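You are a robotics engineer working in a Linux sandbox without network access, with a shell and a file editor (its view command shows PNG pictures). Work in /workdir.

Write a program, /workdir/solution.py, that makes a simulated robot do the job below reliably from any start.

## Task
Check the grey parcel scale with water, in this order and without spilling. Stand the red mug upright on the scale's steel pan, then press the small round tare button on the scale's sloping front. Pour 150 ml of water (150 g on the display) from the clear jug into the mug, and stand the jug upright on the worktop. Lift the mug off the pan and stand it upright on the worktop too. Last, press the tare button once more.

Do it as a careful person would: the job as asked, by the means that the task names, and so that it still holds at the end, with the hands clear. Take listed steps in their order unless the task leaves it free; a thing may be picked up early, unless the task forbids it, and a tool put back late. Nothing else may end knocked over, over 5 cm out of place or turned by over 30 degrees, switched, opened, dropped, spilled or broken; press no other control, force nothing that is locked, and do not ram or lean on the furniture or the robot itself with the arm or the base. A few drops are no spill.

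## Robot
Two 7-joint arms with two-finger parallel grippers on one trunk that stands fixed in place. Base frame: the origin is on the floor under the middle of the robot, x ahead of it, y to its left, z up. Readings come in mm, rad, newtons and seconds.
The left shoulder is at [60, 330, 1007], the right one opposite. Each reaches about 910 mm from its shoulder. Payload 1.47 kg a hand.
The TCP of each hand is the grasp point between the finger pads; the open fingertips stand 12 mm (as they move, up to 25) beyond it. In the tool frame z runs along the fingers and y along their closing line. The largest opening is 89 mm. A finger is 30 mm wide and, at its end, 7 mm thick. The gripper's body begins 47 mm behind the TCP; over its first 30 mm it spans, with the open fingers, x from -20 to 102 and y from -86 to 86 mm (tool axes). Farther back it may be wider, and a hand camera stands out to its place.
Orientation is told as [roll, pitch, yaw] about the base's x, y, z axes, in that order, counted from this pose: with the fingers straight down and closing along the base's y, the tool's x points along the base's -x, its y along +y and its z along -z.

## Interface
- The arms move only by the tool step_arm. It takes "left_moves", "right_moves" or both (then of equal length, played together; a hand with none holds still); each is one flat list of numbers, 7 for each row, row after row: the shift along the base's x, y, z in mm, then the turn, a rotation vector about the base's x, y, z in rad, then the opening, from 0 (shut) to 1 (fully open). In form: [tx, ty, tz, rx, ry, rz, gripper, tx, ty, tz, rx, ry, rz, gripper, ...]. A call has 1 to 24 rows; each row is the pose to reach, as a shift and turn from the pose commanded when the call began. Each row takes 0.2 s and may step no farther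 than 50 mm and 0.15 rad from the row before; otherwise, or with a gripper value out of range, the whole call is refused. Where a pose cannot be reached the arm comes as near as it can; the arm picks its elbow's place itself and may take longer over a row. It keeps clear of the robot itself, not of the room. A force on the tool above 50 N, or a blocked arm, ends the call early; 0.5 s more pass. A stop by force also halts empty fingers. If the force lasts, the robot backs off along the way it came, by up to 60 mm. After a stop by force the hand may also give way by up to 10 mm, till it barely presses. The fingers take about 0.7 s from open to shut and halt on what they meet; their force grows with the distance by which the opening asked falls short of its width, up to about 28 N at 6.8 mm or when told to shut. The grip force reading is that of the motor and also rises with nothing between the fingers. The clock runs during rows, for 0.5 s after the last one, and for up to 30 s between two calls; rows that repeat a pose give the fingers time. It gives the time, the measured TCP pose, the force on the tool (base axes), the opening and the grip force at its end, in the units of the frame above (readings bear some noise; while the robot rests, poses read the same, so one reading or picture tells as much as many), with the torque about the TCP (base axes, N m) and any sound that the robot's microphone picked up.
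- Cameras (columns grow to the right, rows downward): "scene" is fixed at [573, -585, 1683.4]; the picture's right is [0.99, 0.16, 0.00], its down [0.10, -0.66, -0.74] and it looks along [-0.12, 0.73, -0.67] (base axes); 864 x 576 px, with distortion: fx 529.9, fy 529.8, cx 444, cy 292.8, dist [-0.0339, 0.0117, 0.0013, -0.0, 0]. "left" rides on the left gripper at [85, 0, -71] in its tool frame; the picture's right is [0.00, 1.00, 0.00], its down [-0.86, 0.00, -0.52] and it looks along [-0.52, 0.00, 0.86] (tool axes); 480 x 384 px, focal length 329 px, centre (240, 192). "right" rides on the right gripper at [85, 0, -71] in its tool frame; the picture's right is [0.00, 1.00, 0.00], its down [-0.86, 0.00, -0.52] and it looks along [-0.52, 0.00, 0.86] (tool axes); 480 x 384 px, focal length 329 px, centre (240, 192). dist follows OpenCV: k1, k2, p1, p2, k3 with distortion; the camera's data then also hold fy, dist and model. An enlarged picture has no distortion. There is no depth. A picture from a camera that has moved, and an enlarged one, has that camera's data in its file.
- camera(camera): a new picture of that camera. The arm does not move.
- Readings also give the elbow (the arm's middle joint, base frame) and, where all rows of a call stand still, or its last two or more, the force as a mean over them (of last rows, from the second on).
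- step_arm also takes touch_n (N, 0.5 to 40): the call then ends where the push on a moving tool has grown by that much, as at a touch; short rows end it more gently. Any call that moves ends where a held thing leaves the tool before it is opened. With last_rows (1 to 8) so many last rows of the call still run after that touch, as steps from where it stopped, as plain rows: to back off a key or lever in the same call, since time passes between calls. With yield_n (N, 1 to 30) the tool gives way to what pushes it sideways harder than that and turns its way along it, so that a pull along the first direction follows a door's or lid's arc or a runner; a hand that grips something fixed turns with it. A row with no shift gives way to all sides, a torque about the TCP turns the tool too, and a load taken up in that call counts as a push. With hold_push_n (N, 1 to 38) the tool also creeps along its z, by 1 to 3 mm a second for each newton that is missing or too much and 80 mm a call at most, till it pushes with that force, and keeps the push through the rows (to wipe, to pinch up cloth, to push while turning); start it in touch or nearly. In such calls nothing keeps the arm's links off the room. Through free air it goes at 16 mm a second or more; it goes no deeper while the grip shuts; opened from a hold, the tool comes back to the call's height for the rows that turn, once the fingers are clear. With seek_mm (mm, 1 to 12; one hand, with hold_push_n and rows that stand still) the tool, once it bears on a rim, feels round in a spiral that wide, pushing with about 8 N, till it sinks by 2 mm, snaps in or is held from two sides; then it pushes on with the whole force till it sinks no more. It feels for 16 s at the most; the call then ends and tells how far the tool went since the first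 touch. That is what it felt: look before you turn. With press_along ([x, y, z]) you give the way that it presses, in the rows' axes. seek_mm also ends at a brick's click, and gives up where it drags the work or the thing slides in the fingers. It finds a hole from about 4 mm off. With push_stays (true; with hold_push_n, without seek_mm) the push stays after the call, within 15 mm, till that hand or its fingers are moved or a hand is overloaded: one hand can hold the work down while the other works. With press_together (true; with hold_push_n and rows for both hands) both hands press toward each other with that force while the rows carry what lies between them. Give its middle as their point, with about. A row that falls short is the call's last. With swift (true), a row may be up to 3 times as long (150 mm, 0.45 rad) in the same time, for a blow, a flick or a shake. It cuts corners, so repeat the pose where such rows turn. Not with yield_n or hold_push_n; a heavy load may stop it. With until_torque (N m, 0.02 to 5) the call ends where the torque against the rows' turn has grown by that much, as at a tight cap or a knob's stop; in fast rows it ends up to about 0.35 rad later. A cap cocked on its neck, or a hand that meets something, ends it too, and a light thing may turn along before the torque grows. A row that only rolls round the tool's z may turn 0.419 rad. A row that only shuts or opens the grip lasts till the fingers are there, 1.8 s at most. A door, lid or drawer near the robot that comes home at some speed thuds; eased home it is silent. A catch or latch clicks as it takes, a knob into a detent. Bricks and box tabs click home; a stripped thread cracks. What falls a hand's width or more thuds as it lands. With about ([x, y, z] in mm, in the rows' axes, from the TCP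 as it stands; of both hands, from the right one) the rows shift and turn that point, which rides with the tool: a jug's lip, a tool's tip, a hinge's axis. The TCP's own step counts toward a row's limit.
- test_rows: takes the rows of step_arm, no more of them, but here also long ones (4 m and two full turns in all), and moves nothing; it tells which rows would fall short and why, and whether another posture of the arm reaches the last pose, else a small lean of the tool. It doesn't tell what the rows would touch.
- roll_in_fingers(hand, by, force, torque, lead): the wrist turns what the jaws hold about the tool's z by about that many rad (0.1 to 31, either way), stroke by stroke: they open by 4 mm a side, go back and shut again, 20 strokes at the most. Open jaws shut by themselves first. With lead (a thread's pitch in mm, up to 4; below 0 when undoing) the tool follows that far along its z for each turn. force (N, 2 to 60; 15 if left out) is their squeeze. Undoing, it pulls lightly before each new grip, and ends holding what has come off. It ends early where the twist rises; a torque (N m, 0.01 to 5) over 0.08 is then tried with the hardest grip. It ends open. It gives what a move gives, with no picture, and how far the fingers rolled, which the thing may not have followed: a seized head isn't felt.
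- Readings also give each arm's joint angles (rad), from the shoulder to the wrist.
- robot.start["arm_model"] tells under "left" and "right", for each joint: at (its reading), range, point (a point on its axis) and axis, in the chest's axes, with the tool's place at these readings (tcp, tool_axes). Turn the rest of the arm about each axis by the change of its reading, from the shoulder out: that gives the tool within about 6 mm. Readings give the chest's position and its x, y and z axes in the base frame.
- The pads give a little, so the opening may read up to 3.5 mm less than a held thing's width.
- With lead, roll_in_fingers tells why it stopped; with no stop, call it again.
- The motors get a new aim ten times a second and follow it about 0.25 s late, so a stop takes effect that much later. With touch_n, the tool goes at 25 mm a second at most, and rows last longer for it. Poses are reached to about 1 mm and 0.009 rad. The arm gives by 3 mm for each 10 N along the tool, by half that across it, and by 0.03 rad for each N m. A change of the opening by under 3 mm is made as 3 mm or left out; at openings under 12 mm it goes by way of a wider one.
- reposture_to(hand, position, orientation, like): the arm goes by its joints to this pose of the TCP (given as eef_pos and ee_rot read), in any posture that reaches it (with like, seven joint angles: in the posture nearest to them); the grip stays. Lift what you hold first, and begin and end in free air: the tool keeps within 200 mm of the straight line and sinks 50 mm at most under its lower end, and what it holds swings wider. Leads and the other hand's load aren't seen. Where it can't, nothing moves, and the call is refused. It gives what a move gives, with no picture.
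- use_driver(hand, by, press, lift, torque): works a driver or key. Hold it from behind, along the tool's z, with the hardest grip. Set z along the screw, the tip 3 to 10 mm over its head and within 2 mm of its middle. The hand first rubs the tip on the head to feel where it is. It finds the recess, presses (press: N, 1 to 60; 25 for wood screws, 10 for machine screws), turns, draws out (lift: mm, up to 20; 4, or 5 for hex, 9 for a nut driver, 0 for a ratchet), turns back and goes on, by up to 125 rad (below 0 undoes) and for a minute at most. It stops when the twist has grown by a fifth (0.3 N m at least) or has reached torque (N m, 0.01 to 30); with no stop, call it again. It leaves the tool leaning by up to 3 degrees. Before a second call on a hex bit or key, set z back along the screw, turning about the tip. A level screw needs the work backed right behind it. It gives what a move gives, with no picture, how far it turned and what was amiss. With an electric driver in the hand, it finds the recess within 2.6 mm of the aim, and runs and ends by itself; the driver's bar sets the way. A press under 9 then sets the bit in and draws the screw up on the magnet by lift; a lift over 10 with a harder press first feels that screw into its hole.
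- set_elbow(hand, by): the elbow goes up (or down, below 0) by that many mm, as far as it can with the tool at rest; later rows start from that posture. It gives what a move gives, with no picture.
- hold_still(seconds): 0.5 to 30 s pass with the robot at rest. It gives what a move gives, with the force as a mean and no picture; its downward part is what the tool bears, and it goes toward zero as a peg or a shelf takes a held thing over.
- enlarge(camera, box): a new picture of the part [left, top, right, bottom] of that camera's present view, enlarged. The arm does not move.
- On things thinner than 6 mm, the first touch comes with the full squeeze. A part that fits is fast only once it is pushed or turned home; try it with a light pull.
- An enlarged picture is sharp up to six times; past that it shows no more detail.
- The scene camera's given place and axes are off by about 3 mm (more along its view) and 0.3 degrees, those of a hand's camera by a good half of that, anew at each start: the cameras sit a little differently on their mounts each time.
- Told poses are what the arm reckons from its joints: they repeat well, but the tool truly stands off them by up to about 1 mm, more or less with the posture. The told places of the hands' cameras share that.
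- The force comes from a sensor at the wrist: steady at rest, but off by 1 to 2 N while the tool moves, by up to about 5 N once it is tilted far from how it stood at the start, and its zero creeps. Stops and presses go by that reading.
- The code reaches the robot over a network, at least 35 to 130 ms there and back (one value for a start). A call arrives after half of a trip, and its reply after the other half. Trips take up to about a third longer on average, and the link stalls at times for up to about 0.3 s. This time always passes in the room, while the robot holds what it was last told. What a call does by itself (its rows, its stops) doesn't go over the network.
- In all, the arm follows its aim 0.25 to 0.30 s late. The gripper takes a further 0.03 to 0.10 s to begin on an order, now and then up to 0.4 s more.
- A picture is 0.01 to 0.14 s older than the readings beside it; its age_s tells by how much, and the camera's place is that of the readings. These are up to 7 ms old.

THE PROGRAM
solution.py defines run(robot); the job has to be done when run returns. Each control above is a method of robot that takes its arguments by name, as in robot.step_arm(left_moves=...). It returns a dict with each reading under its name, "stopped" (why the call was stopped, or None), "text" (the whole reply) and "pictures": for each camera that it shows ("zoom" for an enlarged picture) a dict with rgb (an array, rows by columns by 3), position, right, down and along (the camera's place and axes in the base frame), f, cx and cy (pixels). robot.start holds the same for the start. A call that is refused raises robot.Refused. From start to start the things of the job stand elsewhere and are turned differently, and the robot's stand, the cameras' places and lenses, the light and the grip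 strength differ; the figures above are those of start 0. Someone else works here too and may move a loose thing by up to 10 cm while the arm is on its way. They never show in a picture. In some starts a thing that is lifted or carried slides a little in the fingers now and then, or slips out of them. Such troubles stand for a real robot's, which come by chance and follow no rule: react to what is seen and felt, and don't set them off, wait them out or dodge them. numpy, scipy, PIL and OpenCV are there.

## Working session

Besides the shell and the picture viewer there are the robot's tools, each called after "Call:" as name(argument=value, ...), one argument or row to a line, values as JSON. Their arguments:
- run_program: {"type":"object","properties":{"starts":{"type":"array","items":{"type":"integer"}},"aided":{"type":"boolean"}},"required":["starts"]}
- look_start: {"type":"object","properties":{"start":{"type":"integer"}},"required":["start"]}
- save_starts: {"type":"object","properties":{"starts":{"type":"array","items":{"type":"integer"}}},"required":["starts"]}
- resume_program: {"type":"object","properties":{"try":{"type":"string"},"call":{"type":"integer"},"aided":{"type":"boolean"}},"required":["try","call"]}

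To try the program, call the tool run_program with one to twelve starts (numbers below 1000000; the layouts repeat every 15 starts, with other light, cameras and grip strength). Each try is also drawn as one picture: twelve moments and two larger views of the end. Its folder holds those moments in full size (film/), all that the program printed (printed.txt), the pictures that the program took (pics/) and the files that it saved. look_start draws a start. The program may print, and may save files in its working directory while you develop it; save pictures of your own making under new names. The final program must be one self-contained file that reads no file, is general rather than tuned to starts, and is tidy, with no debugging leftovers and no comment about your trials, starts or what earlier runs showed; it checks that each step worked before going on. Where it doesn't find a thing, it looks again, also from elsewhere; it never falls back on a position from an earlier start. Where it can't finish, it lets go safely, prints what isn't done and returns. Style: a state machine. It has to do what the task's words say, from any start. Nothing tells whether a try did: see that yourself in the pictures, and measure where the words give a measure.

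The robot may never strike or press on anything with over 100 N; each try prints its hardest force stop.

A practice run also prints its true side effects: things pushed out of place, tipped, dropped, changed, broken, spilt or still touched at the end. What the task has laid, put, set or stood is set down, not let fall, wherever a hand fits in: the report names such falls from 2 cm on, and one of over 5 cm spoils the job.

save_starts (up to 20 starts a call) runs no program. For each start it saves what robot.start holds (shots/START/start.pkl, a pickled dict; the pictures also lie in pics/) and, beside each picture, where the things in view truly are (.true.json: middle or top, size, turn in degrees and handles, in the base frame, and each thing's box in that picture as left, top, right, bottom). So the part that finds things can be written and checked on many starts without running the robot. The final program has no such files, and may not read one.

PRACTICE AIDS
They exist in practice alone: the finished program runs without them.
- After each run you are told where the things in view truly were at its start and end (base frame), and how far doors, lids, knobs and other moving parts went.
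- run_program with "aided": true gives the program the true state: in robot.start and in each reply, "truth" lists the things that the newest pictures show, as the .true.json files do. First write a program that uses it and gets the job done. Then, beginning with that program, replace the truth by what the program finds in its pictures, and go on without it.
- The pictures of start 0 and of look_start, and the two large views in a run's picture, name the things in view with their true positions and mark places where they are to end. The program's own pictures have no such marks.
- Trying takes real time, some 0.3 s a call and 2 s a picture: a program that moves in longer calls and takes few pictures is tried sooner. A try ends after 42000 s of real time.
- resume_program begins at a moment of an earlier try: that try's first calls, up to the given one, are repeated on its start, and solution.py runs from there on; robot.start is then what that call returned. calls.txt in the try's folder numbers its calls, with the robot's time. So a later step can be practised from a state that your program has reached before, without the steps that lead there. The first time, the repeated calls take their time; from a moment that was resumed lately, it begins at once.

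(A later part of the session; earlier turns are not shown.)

Call:
run_program(
  starts=[210,211,212,213,215,216],
  aided=false,
)

```text
start 210: the program ran to its end; ended at 264 s after 248 calls; force stops 0; side effects: none; picture: runs/029_start210/film.png
truly, at the start (base frame, mm): mug middle [538.0, 36.0, 957.0], turned -92.0 degrees; parcel scale pan top [626.0, 414.0, 1015.0], turned -45.0 degrees; parcel scale tare button middle [553.0, 255.0, 974.0], slid to -0.0 (shut 0.0, open 2.0); water jug middle [367.0, 162.0, 1015.0], turned 165.0 degrees; short worktop top [679.0, 155.0, 910.0], turned 45.0 degrees
truly, at the end (base frame, mm): mug middle [544.0, 36.0, 957.0], turned -75.0 degrees; parcel scale pan top [626.0, 414.0, 1015.0], turned -45.0 degrees; parcel scale tare button middle [553.0, 255.0, 974.0], slid to -0.0 (shut 0.0, open 2.0); water jug middle [367.0, 163.0, 1015.0], turned 166.0 degrees; short worktop top [679.0, 155.0, 910.0], turned 45.0 degrees
truly, parts that move: parcel scale tare button slides from 0 (shut) to 2 (open) mm: -0 at the start, -0 to 1.6 on the way, -0 at the end
7  0.7] bar [ 1.5 -2.4 -0.7] 0.1s
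[ 137.1|1488]   v82 display scene 145 tilt 58.14  Fz -9.9 M [113.4 -12.   10. ]
[ 139.5|1538]   v83 display scene 145 tilt 79.66  Fz -10.4 M [ 51.1 373.   20. ]
[ 140.3|1574]   v84 display scene 145 tilt 80.01  Fz -10.0 M [ 77.5 397.5 -60. ]
[ 141.1|1605]   v85 display scene 145 tilt 80.51  Fz -9.9 M [ 54.5 414.  -50. ]
[ 141.9|1632]   v86 display scene 145 tilt 80.66  Fz -10.0 M [ 85.8 409.  -60. ]
[ 142.8|1656]   v87 display scene 145 tilt 81.12  Fz -10.0 M [ 74.3 417.2  10. ]
[ 143.6|1682]   v88 display scene 145 tilt 81.49  Fz -9.6 M [128.4 395.6  20. ]
[ 144.5|1707]   v89 display scene 145 tilt 81.93  Fz -10.0 M [ 87.4 399.1 -20. ]
[ 145.3|1731]   v90 display scene 150 tilt 81.93  Fz -9.6 M [125.2 415.3 -40. ]
[ 149.1|1787] == pour
[ 149.1|1789]   v91 find_held_jug scene [ 382.9  417.  1090.3] -189 tilt 58.6 in hand [-1.2 -4.1  1. ] bar [3.3 0.6 2.5] 0.1s
[ 149.1|1791]   v92 display scene 150 tilt 58.63  Fz -9.8 M [111.8  -2.2 -10. ]
The display shows 150 g.
[ 149.1|1791] == stand_jug
[ 174.6|1857]    release F [ 1.2 -0.3  3.4] unladen -0.0 z 914.2
[ 181.3|1871]   v93 find_jug scene [388.5 157.  910.4] -196 0.2s
[ 181.3|1871] == take_mug
[ 181.3|1872]   v94 find_mug scene [ 598.3  388.1 1013.9] -24 0.3s
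[ 199.5|1916]   reposture left off by 0.15
[ 202.9|1918]    begin left cost 2.0 open 89 pitch 75 heading 0 q [ 0.8  0.  -1.   1.4  0.2  1.5  2.5] cpu 13
[ 203.9|1922]   v95 find_mug left [ 599.2  384.  1013.6] -24 2.2s
[ 203.9|1927]   v96 find_jug scene [389.  155.  911.8] -196 0.1s
[ 209.2|1935]   v97 find_mug left [ 599.7  383.1 1013.5] -24 1.7s
[ 213.6|1942]   v98 find_mug left [ 601.   381.  1012.5] -24 0.3s
[ 218.4|1950]    pick_up weight 4.6 width 78.0 cpu 4
[ 218.4|1950] == stand_mug
[ 238.2|1988]    release F [-1.6  1.5  1.4] unladen -0.5 z 906.5
[ 244.5|1998]   v99 find_mug left [538.7  52.9 909.4] -72 0.3s
[ 244.5|1998] == tare
[ 244.5|2000]    refresh_scale [ 626.2  418.  1014.2] -44.7 lean 0.3 worktop 908.5 scene_error [ 7.2  1.  -5.9] cpu 0
[ 249.9|2008]    begin left cost 2.6 open 0 pitch 67 heading 0 q [ 1.1  0.  -0.6  1.7 -0.4  1.4  1.9] cpu 1
[ 249.9|2009]   v100 find_button left [552.8 256.5 973.1] 0.0s
[ 253.8|2017]   stop: stopped in row 11 (left hand): touch
[ 253.8|2017]    heard: click
[ 258.8|2021]   v101 display scene 0 
[ 258.8|2021] == clear
[ 263.6|2028]   v102 find_jug scene [387.8 156.6 909.8] -195 0.1s
[ 263.6|2030]   v103 find_mug scene [540.3  51.6 910. ] -76 0.3s
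The scale is checked.

start 211: the program ran to its end; ended at 308 s after 208 calls; force stops 0; side effects: none; picture: runs/029_start211/film.png
truly, at the start (base frame, mm): mug middle [619.0, 4.0, 957.0], turned 57.0 degrees; parcel scale pan top [699.0, 341.0, 1015.0], turned -45.0 degrees; parcel scale tare button middle [625.0, 183.0, 974.0], slid to -0.0 (shut 0.0, open 2.0); water jug middle [442.0, 13.0, 1015.0], turned 41.0 degrees; parcel scale middle [685.0, 327.0, 1120.0], turned -45.0 degrees
truly, at the end (base frame, mm): mug middle [618.0, 4.0, 957.0], turned 57.0 degrees; parcel scale pan top [699.0, 341.0, 1015.0], turned -45.0 degrees; parcel scale tare button middle [625.0, 183.0, 974.0], slid to -0.0 (shut 0.0, open 2.0); water jug middle [442.0, 16.0, 1015.0], turned 39.0 degrees
truly, parts that move: parcel scale tare button slides from 0 (shut) to 2 (open) mm: -0 at the start, -0 to 1.2 on the way, -0 at the end
M [-53. 391.   0.]
[ 176.1|1406]   v46 display scene 145 tilt 81.27  Fz -11.4 M [-69.3 375.8 -30. ]
[ 176.1|1416]   v47 display scene 145 tilt 81.27  Fz -11.4 M [-69.3 375.8 -30. ]
[ 176.1|1428]   v48 display scene 145 tilt 81.27  Fz -11.4 M [-69.3 375.8 -30. ]
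[ 176.1|1439]   v49 display scene 145 tilt 81.27  Fz -11.4 M [-69.3 375.8 -30. ]
[ 176.1|1450]   v50 display scene 145 tilt 81.27  Fz -11.4 M [-69.3 375.8 -30. ]
[ 176.1|1459]   v51 display scene 145 tilt 81.27  Fz -11.4 M [-69.3 375.8 -30. ]
[ 176.1|1469]   v52 display scene 145 tilt 81.27  Fz -11.4 M [-69.3 375.8 -30. ]
[ 176.1|1479]   v53 display scene 145 tilt 81.27  Fz -11.4 M [-69.3 375.8 -30. ]
[ 176.1|1490]   v54 display scene 145 tilt 81.27  Fz -11.4 M [-69.3 375.8 -30. ]
[ 176.1|1499]   v55 display scene 150 tilt 81.27  Fz -11.4 M [-69.3 375.8 -30. ]
[ 180.8|1606] == pour
[ 180.8|1609]   v56 find_held_jug scene [ 458.   375.1 1089.1] -196 tilt 58.7 in hand [-0.5 -4.2  0.8] bar [2.5 0.9 4.1] 0.1s
[ 180.8|1611]   v57 display scene 150 tilt 58.67  Fz -11.1 M [-71.1 -41.9   0. ]
The display shows 150 g.
[ 180.8|1611] == stand_jug
[ 219.8|1722]    release F [-0.1  0.7  1.9] unladen 0.3 z 916.8
[ 227.1|1737]   v58 find_jug scene [422.8  -0.8 911.6] 42 0.1s
[ 227.1|1737] == take_mug
[ 227.1|1739]   v59 find_mug scene [ 668.2  316.3 1015.5] -229 0.4s
[ 247.6|1786]    begin left cost 2.3 open 89 pitch 72 heading 0 q [ 0.9  0.3 -1.1  1.3  0.3  1.4 -0.2] cpu 14
[ 248.7|1789]   v60 find_mug left [ 669.   314.6 1017.2] -225 0.2s
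[ 248.7|1791]   v61 find_jug scene None 0.2s
[ 252.0|1797]   v62 find_mug left [ 669.2  314.6 1016.1] -228 0.3s
[ 255.3|1804]   v63 find_mug left [ 668.9  314.6 1015.5] -228 0.5s
[ 260.4|1814]    pick_up weight 4.5 width 78.5 cpu 1
[ 260.4|1814] == stand_mug
[ 279.1|1853]    release F [-0.2 -0.7  0.1] unladen 0.3 z 909.5
[ 285.8|1864]   v64 find_mug left [608.4 -10.5 910.7] 56 0.3s
[ 285.8|1864] == tare
[ 285.8|1865]    refresh_scale [ 699.6  338.9 1015.9] -43.0 lean 0.9 worktop 909.5 scene_error [-8.8  3.  -4.7] cpu 0
[ 291.5|1874]    begin left cost 1.8 open 0 pitch 59 heading 0 q [ 1.3  0.3 -0.9  1.6 -0.3  1.2 -1.2] cpu 1
[ 291.5|1874]   v65 find_button left [625.2 182.  973.9] 0.0s
[ 295.4|1885]   stop: stopped in row 13 (left hand): touch
[ 295.4|1885]    heard: click
[ 301.1|1889]   v66 display scene 0 
[ 301.1|1889] == clear
[ 307.6|1899]   v67 find_jug scene [422.6  -1.3 911.7] 41 0.2s
[ 307.6|1901]   v68 find_mug scene [610.8 -14.2 911.6] 56 0.3s
The scale is checked.

start 212: the program ran to its end; ended at 297 s after 214 calls; force stops 0; side effects: none; picture: runs/029_start212/film.png
truly, at the start (base frame, mm): mug middle [667.0, -90.0, 957.0], turned -95.0 degrees; parcel scale pan top [750.0, 290.0, 1015.0], turned -45.0 degrees; parcel scale tare button middle [676.0, 132.0, 974.0], slid to -0.0 (shut 0.0, open 2.0); water jug middle [484.0, 95.0, 1015.0], turned -162.0 degrees; short worktop top [750.0, 85.0, 910.0], turned 45.0 degrees
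truly, at the end (base frame, mm): mug middle [683.0, -86.0, 957.0], turned -40.0 degrees; parcel scale pan top [750.0, 290.0, 1015.0], turned -45.0 degrees; parcel scale tare button middle [676.0, 132.0, 974.0], slid to -0.0 (shut 0.0, open 2.0); water jug middle [482.0, 96.0, 1015.0], turned -160.0 degrees; short worktop top [750.0, 85.0, 910.0], turned 45.0 degrees
truly, parts that move: parcel scale tare button slides from 0 (shut) to 2 (open) mm: -0 at the start, -0 to 1.3 on the way, -0 at the end
   v52 display right 140 tilt 79.98  Fz -10.8 M [-16.4 424.5   0. ]
[ 160.1|1426]   v53 display right 140 tilt 79.98  Fz -10.8 M [-16.4 424.5   0. ]
[ 160.1|1435]   v54 display right 140 tilt 79.98  Fz -10.8 M [-16.4 424.5   0. ]
[ 160.1|1443]   v55 display right 140 tilt 79.98  Fz -10.8 M [-16.4 424.5   0. ]
[ 160.1|1450]   v56 display right 140 tilt 79.98  Fz -10.8 M [-16.4 424.5   0. ]
[ 160.1|1458]   v57 display right 145 tilt 79.98  Fz -10.8 M [-16.4 424.5   0. ]
[ 160.1|1466]   v58 display right 145 tilt 79.98  Fz -10.8 M [-16.4 424.5   0. ]
[ 162.1|1530]   v59 display right 145 tilt 80.40  Fz -10.7 M [-34.7 432.8  20. ]
[ 162.1|1538]   v60 display right 150 tilt 80.40  Fz -10.7 M [-34.7 432.8  20. ]
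[ 165.9|1638] == pour
[ 165.9|1641]   v61 find_held_jug scene [ 527.2  174.1 1086.4] -156 tilt 57.9 in hand [-1.7 -3.4 -1.7] bar [ 1.4 -2.9 -1.9] 0.1s
[ 165.9|1642]   v62 display right 150 tilt 57.90  Fz -10.5 M [-58.8  15.6  10. ]
The display shows 150 g.
[ 165.9|1642] == stand_jug
[ 165.9|1648]   reposture right off by 0.01
[ 200.3|1736]    release F [-2.8 -1.7  1. ] unladen -0.4 z 906.9
[ 206.8|1751]   v63 find_jug scene [500.7 100.8 910.9] -158 0.2s
[ 206.8|1751] == take_mug
[ 206.8|1753]   v64 find_mug scene [ 726.4  264.7 1015.3] -102 0.3s
[ 228.1|1801]    begin left cost 2.0 open 89 pitch 45 heading 0 q [ 0.1  0.2 -0.3  1.5  0.8  1.2 -1.3] cpu 15
[ 229.1|1807]   v65 find_mug left [ 727.5  266.8 1016.8] -106 3.6s
[ 229.1|1814]   v66 find_jug scene [502.2 100.3 912. ] -157 0.2s
[ 235.9|1819]   v67 find_mug left [ 728.2  265.9 1015.1] -106 0.2s
[ 239.0|1826]   v68 find_mug scene [ 726.3  264.2 1014.9] -104 0.3s
[ 243.8|1837]    pick_up weight 4.5 width 77.2 cpu 4
[ 243.8|1837] == stand_mug
[ 262.8|1875]    release F [-1.4  0.2  3.5] unladen -0.2 z 909.2
[ 269.5|1884]   v69 find_mug left [668.9 -75.9 910.4] -40 0.3s
[ 269.5|1884] == tare
[ 269.5|1886]    refresh_scale [ 751.3  289.6 1015.8] -44.9 lean 0.7 worktop 911.2 scene_error [-3.5  0.2  1.1] cpu 0
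[ 274.9|1892]    begin left cost 3.7 open 0 pitch 73 heading 0 q [ 0.7  0.5 -0.3  1.  -0.1  1.5 -0.4] cpu 0
[ 274.9|1893]   v70 find_button left [676.5 130.3 975.7] 0.0s
[ 278.8|1905]   stop: stopped in row 14 (left hand): touch
[ 278.8|1905]    heard: click
[ 291.2|1918]    look_from left cpu 0
[ 291.2|1919]   v71 display left 0 
[ 291.2|1919] == clear
[ 296.4|1928]   v72 find_jug scene [503.1 102.8 911. ] -158 0.1s
[ 296.4|1930]   v73 find_mug scene [670.6 -76.9 910.3] -40 0.2s
The scale is checked.

start 213: the program ran to its end; ended at 302 s after 209 calls; force stops 0; side effects: none; picture: runs/029_start213/film.png
truly, at the start (base frame, mm): mug middle [624.0, -55.0, 957.0], turned -170.0 degrees; parcel scale pan top [732.0, 307.0, 1015.0], turned -45.0 degrees; parcel scale tare button middle [659.0, 149.0, 974.0], slid to -0.0 (shut 0.0, open 2.0); water jug middle [508.0, 59.0, 1015.0], turned 54.0 degrees
truly, at the end (base frame, mm): mug middle [629.0, -43.0, 957.0], turned 138.0 degrees; parcel scale pan top [732.0, 307.0, 1015.0], turned -45.0 degrees; parcel scale tare button middle [659.0, 149.0, 974.0], slid to -0.0 (shut 0.0, open 2.0); water jug middle [505.0, 62.0, 1015.0], turned 51.0 degrees
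truly, parts that move: parcel scale tare button slides from 0 (shut) to 2 (open) mm: -0 at the start, -0 to 1.7 on the way, -0 at the end
play scene 140 tilt 83.41  Fz -10.3 M [ 65.6 469.6  10. ]
[ 160.1|1372]   v48 display scene 140 tilt 83.41  Fz -10.3 M [ 65.6 469.6  10. ]
[ 160.1|1386]   v49 display scene 140 tilt 83.41  Fz -10.3 M [ 65.6 469.6  10. ]
[ 160.1|1405]   v50 display scene 145 tilt 83.41  Fz -10.3 M [ 65.6 469.6  10. ]
[ 160.1|1421]   v51 display scene 145 tilt 83.41  Fz -10.3 M [ 65.6 469.6  10. ]
[ 160.1|1436]   v52 display scene 145 tilt 83.41  Fz -10.3 M [ 65.6 469.6  10. ]
[ 160.1|1450]   v53 display scene 145 tilt 83.41  Fz -10.3 M [ 65.6 469.6  10. ]
[ 160.1|1466]   v54 display scene 150 tilt 83.41  Fz -10.3 M [ 65.6 469.6  10. ]
[ 166.8|1585] == pour
[ 166.8|1588]   v55 find_held_jug scene [ 497.   341.2 1087.3] -200 tilt 57.8 in hand [ 0.1 -4.6 -0.7] bar [-0.3  6.6  4.9] 0.1s
[ 166.8|1590]   v56 display scene 150 tilt 57.79  Fz -9.7 M [85.4 -1.3 20. ]
The display shows 150 g.
[ 166.8|1590] == stand_jug
[ 202.7|1688]    release F [-0.1  1.1  1. ] unladen -0.1 z 916.8
[ 210.0|1705]   v57 find_jug scene None 0.2s
[ 215.3|1715]    look_from left cpu 1
[ 215.3|1716]   v58 find_jug left [490.4  42.4 908.4] 51 0.1s
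[ 215.3|1716] == take_mug
[ 218.5|1722]    look_from left cpu 0
[ 218.5|1725]   v59 find_mug left [ 702.5  277.3 1015. ] -172 2.2s
[ 234.3|1762]    begin left cost 3.0 open 89 pitch 72 heading 0 q [ 0.1  0.3  0.   1.1 -0.   1.4 -0. ] cpu 11
[ 235.5|1766]   v60 find_mug left [ 703.6  278.  1014.8] -172 0.2s
[ 235.5|1768]   v61 find_jug scene None 0.2s
[ 239.1|1774]   v62 find_mug left [ 704.1  278.3 1014.1] -172 0.5s
[ 242.5|1780]   v63 find_mug left [ 704.3  278.1 1014.7] -172 0.5s
[ 248.1|1793]    pick_up weight 4.3 width 79.2 cpu 2
[ 248.1|1793] == stand_mug
[ 270.7|1837]    release F [-2.8  0.8  3.6] unladen 0.3 z 905.6
[ 277.5|1847]   v64 find_mug left [641.4 -55.3 910.5] -224 0.2s
[ 277.5|1847] == tare
[ 277.5|1849]    refresh_scale [ 731.5  305.2 1012.6] -44.5 lean 0.5 worktop 909.6 scene_error [-5.6 -4.8  1.6] cpu 0
[ 282.0|1855]    begin left cost 5.5 open 0 pitch 85 heading 0 q [ 0.3  0.6  0.1  0.9 -0.1  1.6 -0.4] cpu 1
[ 282.0|1856]   v65 find_button left [658.3 149.2 974.2] 0.0s
[ 285.9|1868]   stop: stopped in row 13 (left hand): touch
[ 285.9|1868]    heard: click
[ 291.7|1873]   v66 display scene 0 
[ 291.7|1873] == clear
[ 298.0|1884]   v67 find_jug scene None 0.2s
[ 302.0|1888]    look_from left cpu 0
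[ 302.0|1889]   v68 find_jug left [490.3  42.7 908.4] 51 0.1s
[ 302.0|1890]   v69 find_mug left [641.4 -55.4 909.2] -196 0.2s
The scale is checked.

start 215: the program ran to its end; ended at 280 s after 210 calls; force stops 0; side effects: none; picture: runs/029_start215/film.png
truly, at the start (base frame, mm): mug middle [583.0, -47.0, 957.0], turned 14.0 degrees; parcel scale pan top [872.0, 158.0, 1015.0], turned -90.0 degrees; parcel scale tare button middle [708.0, 98.0, 974.0], slid to -0.0 (shut 0.0, open 2.0); water jug middle [560.0, 205.0, 1015.0], turned 113.0 degrees; short worktop top [740.0, -20.0, 910.0], turned 0.0 degrees
truly, at the end (base frame, mm): mug middle [584.0, -51.0, 957.0], turned -1.0 degrees; parcel scale pan top [872.0, 158.0, 1015.0], turned -90.0 degrees; parcel scale tare button middle [708.0, 98.0, 974.0], slid to -0.0 (shut 0.0, open 2.0); water jug middle [556.0, 204.0, 1015.0], turned 111.0 degrees; short worktop top [740.0, -20.0, 910.0], turned 0.0 degrees
truly, parts that move: parcel scale tare button slides from 0 (shut) to 2 (open) mm: -0 at the start, -0 to 1.3 on the way, -0 at the end
ight 140 tilt 81.97  Fz -11.5 M [-73.2 368.7 300. ]
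[ 153.4|1437]   v51 display right 140 tilt 81.97  Fz -11.5 M [-73.2 368.7 300. ]
[ 153.4|1442]   v52 display right 140 tilt 81.97  Fz -11.5 M [-73.2 368.7 300. ]
[ 153.4|1450]   v53 display right 140 tilt 81.97  Fz -11.5 M [-73.2 368.7 300. ]
[ 153.4|1456]   v54 display right 140 tilt 81.97  Fz -11.5 M [-73.2 368.7 300. ]
[ 153.4|1461]   v55 display right 140 tilt 81.97  Fz -11.5 M [-73.2 368.7 300. ]
[ 153.4|1467]   v56 display right 140 tilt 81.97  Fz -11.5 M [-73.2 368.7 300. ]
[ 153.4|1473]   v57 display right 140 tilt 81.97  Fz -11.5 M [-73.2 368.7 300. ]
[ 153.4|1478]   v58 display right 140 tilt 81.97  Fz -11.5 M [-73.2 368.7 300. ]
[ 155.1|1538]   v59 display right 150 tilt 81.97  Fz -11.3 M [-63.7 365.7 290. ]
[ 158.8|1641] == pour
[ 158.8|1644]   v60 find_held_jug scene [ 758.8  367.6 1084.4] -251 tilt 58.5 in hand [-0.2 -5.6  1.1] bar [1.5 4.5 2.4] 0.1s
[ 158.8|1645]   v61 display right 150 tilt 58.50  Fz -11.4 M [-80.6 -90.  250. ]
The display shows 150 g.
[ 158.8|1645] == stand_jug
[ 191.1|1734]    release F [ 0.   1.5 -0.8] unladen 0.3 z 913.2
[ 198.6|1750]   v62 find_jug scene [564.8 181.  912.3] -252 0.2s
[ 198.6|1750] == take_mug
[ 198.6|1751]   v63 find_mug scene [ 830.3  162.  1011.6] 24 0.3s
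[ 211.7|1780]    begin left cost 1.8 open 89 pitch 45 heading 0 q [ 0.5  0.3 -0.3  1.4  0.2  0.6 -0.1] cpu 7
[ 212.7|1782]   v64 find_mug left [ 832.   158.9 1014.9] 20 0.4s
[ 212.7|1784]   v65 find_jug scene [564.2 180.2 913.2] -252 0.2s
[ 216.2|1790]   v66 find_mug left [ 832.6  158.1 1013.3] 24 0.3s
[ 219.3|1799]   v67 find_mug scene [ 830.1  161.1 1012.4] 24 2.3s
[ 226.3|1812]    pick_up weight 4.5 width 79.2 cpu 3
[ 226.3|1812] == stand_mug
[ 248.1|1855]    release F [1.2 0.3 1.2] unladen 0.5 z 906.1
[ 254.7|1866]   v68 find_mug left [565.9 -51.2 912.3] 0 0.5s
[ 254.7|1866] == tare
[ 254.7|1868]    refresh_scale [ 874.   157.2 1012.4] -90.2 lean 0.7 worktop 910.1 scene_error [-2.1  0.8 -0.2] cpu 0
[ 260.8|1876]    begin left cost 3.8 open 0 pitch 50 heading 0 q [ 0.9  0.5 -0.3  1.3 -0.6  1.3  0.9] cpu 1
[ 260.8|1877]   v69 find_button left [709.1  98.4 972.1] 0.0s
[ 264.7|1887]   stop: stopped in row 11 (left hand): touch
[ 264.7|1887]    heard: click
[ 274.8|1898]    look_from left cpu 0
[ 274.8|1898]   v70 display left 0 
[ 274.8|1898] == clear
[ 279.9|1905]   v71 find_jug scene [566.8 177.5 914. ] -252 0.1s
[ 279.9|1907]   v72 find_mug scene [566.2 -52.1 909.4] 0 0.3s
The scale is checked.

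start 216: the program ran to its end; ended at 315 s after 235 calls; force stops 0; side effects: none; picture: runs/029_start216/film.png
truly, at the start (base frame, mm): mug middle [579.0, 23.0, 957.0], turned 152.0 degrees; parcel scale pan top [718.0, 322.0, 1015.0], turned -45.0 degrees; parcel scale tare button middle [645.0, 164.0, 974.0], slid to -0.0 (shut 0.0, open 2.0); water jug middle [402.0, 116.0, 1015.0], turned 5.0 degrees; short worktop top [714.0, 120.0, 910.0], turned 45.0 degrees
truly, at the end (base frame, mm): mug middle [579.0, 9.0, 957.0], turned -163.0 degrees; parcel scale pan top [718.0, 322.0, 1015.0], turned -45.0 degrees; parcel scale tare button middle [645.0, 164.0, 974.0], slid to -0.0 (shut 0.0, open 2.0); water jug middle [404.0, 117.0, 1015.0], turned -2.0 degrees; short worktop top [714.0, 120.0, 910.0], turned 45.0 degrees
truly, parts that move: parcel scale tare button slides from 0 (shut) to 2 (open) mm: -0 at the start, -0 to 1.4 on the way, -0 at the end
cene 145 tilt 81.57  Fz -11.2 M [ 49.3 451.9  90. ]
[ 178.7|1597]   v65 display scene 145 tilt 81.57  Fz -11.2 M [ 49.3 451.9  90. ]
[ 178.7|1604]   v66 display scene 145 tilt 81.57  Fz -11.2 M [ 49.3 451.9  90. ]
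[ 178.7|1612]   v67 display scene 145 tilt 81.57  Fz -11.2 M [ 49.3 451.9  90. ]
[ 178.7|1618]   v68 display scene 145 tilt 81.57  Fz -11.2 M [ 49.3 451.9  90. ]
[ 178.7|1626]   v69 display scene 145 tilt 81.57  Fz -11.2 M [ 49.3 451.9  90. ]
[ 178.7|1633]   v70 display scene 145 tilt 81.57  Fz -11.2 M [ 49.3 451.9  90. ]
[ 178.7|1640]   v71 display scene 150 tilt 81.57  Fz -11.2 M [ 49.3 451.9  90. ]
[ 184.2|1716] == pour
[ 184.2|1718]   v72 find_held_jug scene [ 500.4  403.5 1080. ] -211 tilt 58.0 in hand [ 1.  -5.6 -3.1] bar [ 2.3 -7.3  6.3] 0.1s
[ 184.2|1720]   v73 display scene 150 tilt 57.96  Fz -10.9 M [44.4  5.3 30. ]
The display shows 150 g.
[ 184.2|1720] == stand_jug
[ 219.7|1811]    release F [2.1 0.  2.7] unladen -0.2 z 909.7
[ 225.9|1824]   v74 find_jug scene None 0.1s
[ 231.8|1834]    look_from left cpu 0
[ 231.8|1835]   v75 find_jug left [379.7 117.7 910.9] -1 0.2s
[ 231.8|1835] == take_mug
[ 231.8|1836]   v76 find_mug scene [ 687.2  293.6 1011.2] -180 0.3s
[ 252.9|1884]    begin left cost 1.7 open 89 pitch 72 heading 0 q [ 0.9  0.4 -1.1  1.2  0.4  1.4 -0.2] cpu 14
[ 254.0|1887]   v77 find_mug left [ 687.7  292.8 1012.1] -181 0.3s
[ 254.0|1888]   v78 find_jug scene None 0.2s
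[ 257.4|1894]   v79 find_mug left [ 688.1  293.  1013.2] -181 0.3s
[ 260.5|1899]   v80 find_mug scene [ 688.1  291.2 1013.6] -201 0.3s
[ 265.3|1907]    pick_up weight 4.7 width 78.0 cpu 1
[ 265.3|1907] == stand_mug
[ 284.4|1950]    release F [ 0.6 -0.2  0.6] unladen -0.3 z 906.3
[ 291.1|1960]   v81 find_mug left [595.3  13.7 908.9] -164 0.3s
[ 291.1|1960] == tare
[ 291.1|1961]    refresh_scale [ 718.2  318.8 1013.7] -44.4 lean 0.8 worktop 908.3 scene_error [-4.2  3.1 -9.5] cpu 0
[ 295.6|1966]    begin left cost 0.8 open 0 pitch 59 heading 0 q [ 1.6  0.7 -1.5  1.5  0.3  1.2  1. ] cpu 1
[ 295.6|1967]   v82 find_button left [644.  162.7 974.6] 0.0s
[ 299.5|1975]   stop: stopped in row 13 (left hand): touch
[ 299.5|1975]    heard: click
[ 305.1|1980]   v83 display scene 0 
[ 305.1|1980] == clear
[ 305.1|1983]   reposture left off by 0.05
[ 312.0|1991]   v84 find_jug scene None 0.1s
[ 315.1|1995]    look_from left cpu 0
[ 315.1|1995]   v85 find_jug left [380.6 117.8 908.4] -2 0.1s
[ 315.1|1996]   v86 find_mug left [596.3  13.4 908.2] -164 0.2s
The scale is checked.
```

```bash
cd /workdir; cat > w/seq.sh <<'EOF'
#!/bin/bash
for d in /workdir/runs/$1_start*; do echo "## $(basename $d)"; grep -v '^\[' $d/printed.txt; grep -E "display|== " $d/printed.txt | awk '/== pour/{p=1} /== stand_jug/{p=0} p' | awk '{ if ($0 ~ /== /) printf "| "; else {for(i=1;i<=NF;i++) if($i=="display") printf "%s ", $(i+2)} } END{print ""}'; done
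EOF
chmod +x w/seq.sh; w/seq.sh 029; grep -E "find_held|== " runs/029_start210/printed.txt | cut -c1-170 | sed -n 5,40p; grep display runs/029_start215/printed.txt | cut -c1-120 | head -20
```

```text
## 029_start210
The display shows 150 g.
The scale is checked.
| 0 0 0 0 0 0 10 25 40 60 80 95 115 125 130 130 130 130 130 140 140 140 140 140 140 140 140 140 140 140 145 145 145 145 145 145 145 145 145 145 145 145 145 145 145 145 145 150 | 145 145 145 145 145 145 145 145 150 | 150 150 
## 029_start211
The display shows 150 g.
The scale is checked.
| 0 0 0 0 0 10 20 50 65 80 100 120 130 135 145 145 145 145 145 145 145 145 145 150 | 150 150 
## 029_start212
The display shows 150 g.
The scale is checked.
| 0 0 0 0 0 15 20 40 55 80 100 120 130 130 130 140 140 140 140 140 140 140 140 140 140 140 145 145 145 150 | 150 150 
## 029_start213
The display shows 150 g.
The scale is checked.
| 0 0 0 0 0 0 0 15 35 55 70 90 110 125 125 130 130 130 135 135 135 140 140 140 145 145 145 145 150 | 150 150 
## 029_start215
The display shows 150 g.
The scale is checked.
| 0 0 0 0 0 0 0 10 20 35 50 75 95 115 135 135 135 135 140 140 140 140 140 140 140 140 140 150 | 150 150 
## 029_start216
standing the mug in its place: the mug has slipped out of the fingers
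The display shows 150 g.
The scale is checked.
| 0 0 0 0 0 0 15 30 50 65 80 105 120 120 135 135 135 135 135 140 140 140 140 140 140 140 145 145 145 145 145 145 145 145 145 150 | 150 150 
[  80.8| 180] == take_jug
[ 108.8| 243] == aim
[ 115.6| 263]   v24 find_held_jug scene [ 393.6  424.2 1107.2] -190 tilt 50.8 in hand [-1.  -3.6 -0.1] bar [ 1.5 -2.8 -0.6] 0.1s
[ 117.7| 269] == pour
[ 117.7| 270]   v26 find_held_jug scene [ 380.9  420.1 1096.4] -189 tilt 60.8 in hand [-0.8 -3.7  0.3] bar [ 1.7 -2.3 -0.5] 0.1s
[ 121.0| 379]   v30 find_held_jug scene [ 375.7  420.  1139. ] -189 tilt 74.9 in hand [-0.8 -3.6  0.7] bar [ 2.4 -0.5  0.2] 0.1s
[ 122.8| 495]   v33 find_held_jug scene [ 376.2  422.1 1147.2] -190 tilt 77.3 in hand [-1.  -3.9 -0.1] bar [ 2.3 -3.4  0.2] 0.1s
[ 124.6| 636]   v36 find_held_jug scene [ 376.6  423.4 1156.2] -189 tilt 79.8 in hand [-1.1 -4.   0.7] bar [ 1.7 -2.7  0.3] 0.1s
[ 126.4| 779]   v39 find_held_jug scene [ 377.   421.4 1162.9] -189 tilt 81.5 in hand [-0.9 -3.8  1.3] bar [ 1.7 -1.4 -0.2] 0.0s
[ 128.1| 922]   v42 find_held_jug scene [ 378.2  423.3 1169.8] -189 tilt 83.4 in hand [-1.7 -4.7  3.6] bar [2.  1.7 0.6] 0.1s
[ 129.9|1055]   v45 find_held_jug scene [ 378.3  420.  1167.4] -190 tilt 82.7 in hand [-0.8 -3.5 -1.6] bar [ 0.8 -7.8 -1.5] 0.1s
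[ 137.1|1481] == pour
[ 137.1|1485]   v81 find_held_jug scene [ 383.7  419.8 1087.4] -189 tilt 58.1 in hand [-1.1 -3.7  0.7] bar [ 1.5 -2.4 -0.7] 0.1s
[ 149.1|1787] == pour
[ 149.1|1789]   v91 find_held_jug scene [ 382.9  417.  1090.3] -189 tilt 58.6 in hand [-1.2 -4.1  1. ] bar [3.3 0.6 2.5] 0.1s
[ 149.1|1791] == stand_jug
[ 181.3|1871] == take_mug
[ 218.4|1950] == stand_mug
[ 244.5|1998] == tare
[ 258.8|2021] == clear
[  94.3| 195]   v15 display left 0 
[ 134.2| 291]   v24 display right 0 tilt 53.47  Fz -12.7 M [ -18.6 -193.3  230. ]
[ 136.2| 298]   v26 display right 0 tilt 59.46  Fz -12.5 M [ 23.2 -59.7 190. ]
[ 137.8| 323]   v27 display right 0 tilt 69.52  Fz -13.0 M [-94.2 134.3 210. ]
[ 138.7| 352]   v28 display right 0 tilt 70.83  Fz -12.6 M [-29.1 208.2 210. ]
[ 140.3| 467]   v30 display right 0 tilt 72.15  Fz -12.6 M [-26.2 217.8 320. ]
[ 141.4| 520]   v31 display right 0 tilt 73.25  Fz -12.8 M [-70.9 242.2 300. ]
[ 143.0| 635]   v33 display right 0 tilt 74.42  Fz -12.9 M [-74.5 264.3 260. ]
[ 144.1| 694]   v34 display right 0 tilt 75.62  Fz -12.9 M [-97.1 292.3 290. ]
[ 145.7| 827]   v36 display right 10 tilt 77.02  Fz -12.5 M [-50. 309. 330.]
[ 146.8| 902]   v37 display right 20 tilt 78.30  Fz -12.6 M [-40.4 306.  310. ]
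[ 147.6| 982]   v39 display right 35 tilt 79.22  Fz -12.7 M [-113.8  339.5  270. ]
[ 148.6|1045]   v40 display right 50 tilt 80.09  Fz -12.5 M [-98.3 355.6 280. ]
[ 149.6|1139]   v42 display right 75 tilt 80.92  Fz -12.0 M [-73.2 368.7 270. ]
[ 150.6|1205]   v43 display right 95 tilt 81.64  Fz -11.8 M [-82.8 371.7 270. ]
[ 151.6|1293]   v45 display right 115 tilt 81.97  Fz -11.4 M [-26.1 385.4 280. ]
[ 153.4|1407]   v46 display right 135 tilt 81.97  Fz -11.5 M [-73.2 368.7 300. ]
[ 153.4|1411]   v47 display right 135 tilt 81.97  Fz -11.5 M [-73.2 368.7 300. ]
[ 153.4|1418]   v48 display right 135 tilt 81.97  Fz -11.5 M [-73.2 368.7 300. ]
[ 153.4|1425]   v49 display right 135 tilt 81.97  Fz -11.5 M [-73.2 368.7 300. ]
```

View /workdir/runs/029_start215/film.png

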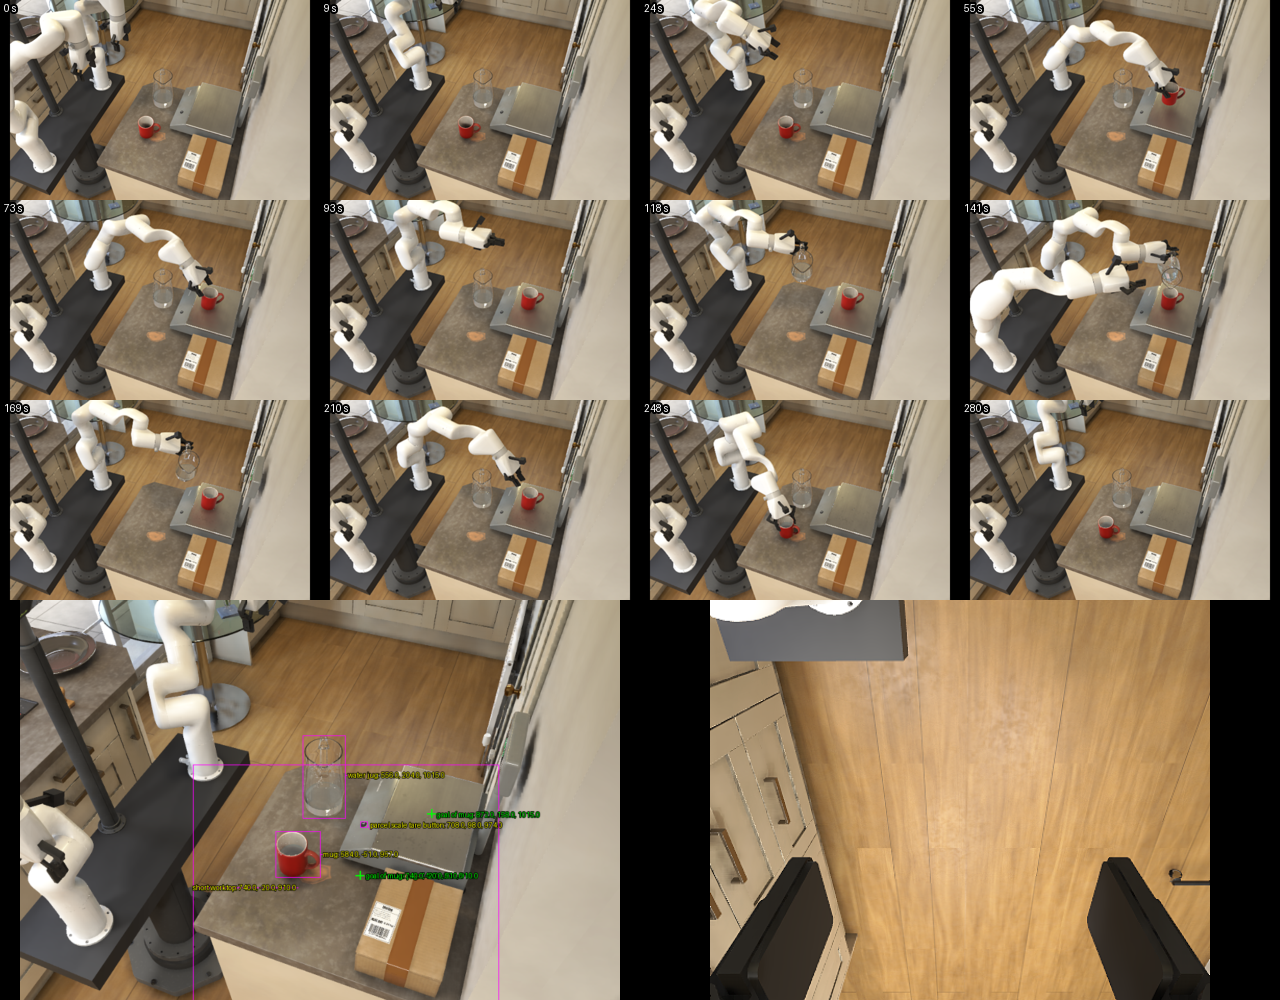

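```bash
cd /workdir; cut -c1-170 runs/029_start216/printed.txt | awk '/== take_mug/{p=1} /== take_jug/{p=0} p' | head -50
```

```text
[  20.2|  41] == take_mug
[  20.2|  42]   v9 find_mug left [595.4  15.  908.9] -204 0.2s
[  31.1|  61]    begin left cost 1.6 open 89 pitch 72 heading 0 q [ 0.8  0.2 -0.2  1.6 -0.1  1.1  0.6] cpu 4
[  32.2|  64]   v10 find_mug left [593.4  13.9 909.6] -208 0.2s
[  35.3|  70]   v11 find_mug left [595.   14.6 911.7] -208 0.4s
[  38.4|  75]   v12 find_mug left [594.3  14.4 908.5] -208 0.2s
[  43.4|  84]    pick_up weight 2.8 width 77.6 cpu 1
[  43.4|  84] == stand_mug
[  43.4|  87]   stop: stopped in row 5 (left hand): the held thing left the tool; the commanded pose is now the 
[  46.2|  89]    release F [ 0.1  0.1 -0.3] unladen 0.1 z 1017.2
standing the mug in its place: the mug has slipped out of the fingers
[  52.2|  97] == take_mug
[  55.8| 103]    look_from left cpu 0
[  55.8| 104]   v13 find_mug left [611.8  11.3 908.7] -208 0.2s
[  64.3| 120]    begin left cost 1.3 open 89 pitch 72 heading 0 q [ 0.8  0.2 -0.3  1.6  0.1  1.1 -0. ] cpu 4
[  65.4| 123]   v14 find_mug left [610.2  11.  909.3] -208 0.3s
[  65.4| 124]   v15 find_jug scene [377.9 114.1 908.3] 4 0.0s
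[  68.5| 129]   v16 find_mug left [611.4  10.5 909.8] -208 0.4s
[  71.7| 135]   v17 find_mug scene [610.4  12.9 906.4] -200 0.2s
[  76.4| 144]    pick_up weight 2.8 width 78.0 cpu 1
[  76.4| 144] == stand_mug
[  94.5| 188]    release F [0.3 0.4 2.8] unladen 0.3 z 1012.3
[ 100.9| 201]   v18 find_mug left [ 687.6  292.5 1012.1] -181 0.3s
[ 100.9| 201] == tare
[ 100.9| 203]    refresh_scale [ 716.3  322.3 1012. ] -44.2 lean 0.2 worktop 908.3 scene_error [-0.9 -1.5 -3.4] cpu 0
[ 106.1| 213]    begin left cost 0.6 open 0 pitch 60 heading 0 q [ 0.8  0.2 -0.3  1.5 -0.5  1.3 -0.1] cpu 1
[ 106.1| 214]   v19 find_button left [643.7 163.2 973.5] 0.0s
[ 110.0| 228]   stop: stopped in row 13 (left hand): touch
[ 110.0| 228]    heard: click
[ 115.6| 235]   v20 display scene 0 
[ 231.8|1835] == take_mug
[ 231.8|1836]   v76 find_mug scene [ 687.2  293.6 1011.2] -180 0.3s
[ 252.9|1884]    begin left cost 1.7 open 89 pitch 72 heading 0 q [ 0.9  0.4 -1.1  1.2  0.4  1.4 -0.2] cpu 14
[ 254.0|1887]   v77 find_mug left [ 687.7  292.8 1012.1] -181 0.3s
[ 254.0|1888]   v78 find_jug scene None 0.2s
[ 257.4|1894]   v79 find_mug left [ 688.1  293.  1013.2] -181 0.3s
[ 260.5|1899]   v80 find_mug scene [ 688.1  291.2 1013.6] -201 0.3s
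[ 265.3|1907]    pick_up weight 4.7 width 78.0 cpu 1
[ 265.3|1907] == stand_mug
[ 284.4|1950]    release F [ 0.6 -0.2  0.6] unladen -0.3 z 906.3
[ 291.1|1960]   v81 find_mug left [595.3  13.7 908.9] -164 0.3s
[ 291.1|1960] == tare
[ 291.1|1961]    refresh_scale [ 718.2  318.8 1013.7] -44.4 lean 0.8 worktop 908.3 scene_error [-4.2  3.1 -9.5] cpu 0
[ 295.6|1966]    begin left cost 0.8 open 0 pitch 59 heading 0 q [ 1.6  0.7 -1.5  1.5  0.3  1.2  1. ] cpu 1
[ 295.6|1967]   v82 find_button left [644.  162.7 974.6] 0.0s
[ 299.5|1975]   stop: stopped in row 13 (left hand): touch
[ 299.5|1975]    heard: click
[ 305.1|1980]   v83 display scene 0 
[ 305.1|1980] == clear
[ 305.1|1983]   reposture left off by 0.05
```

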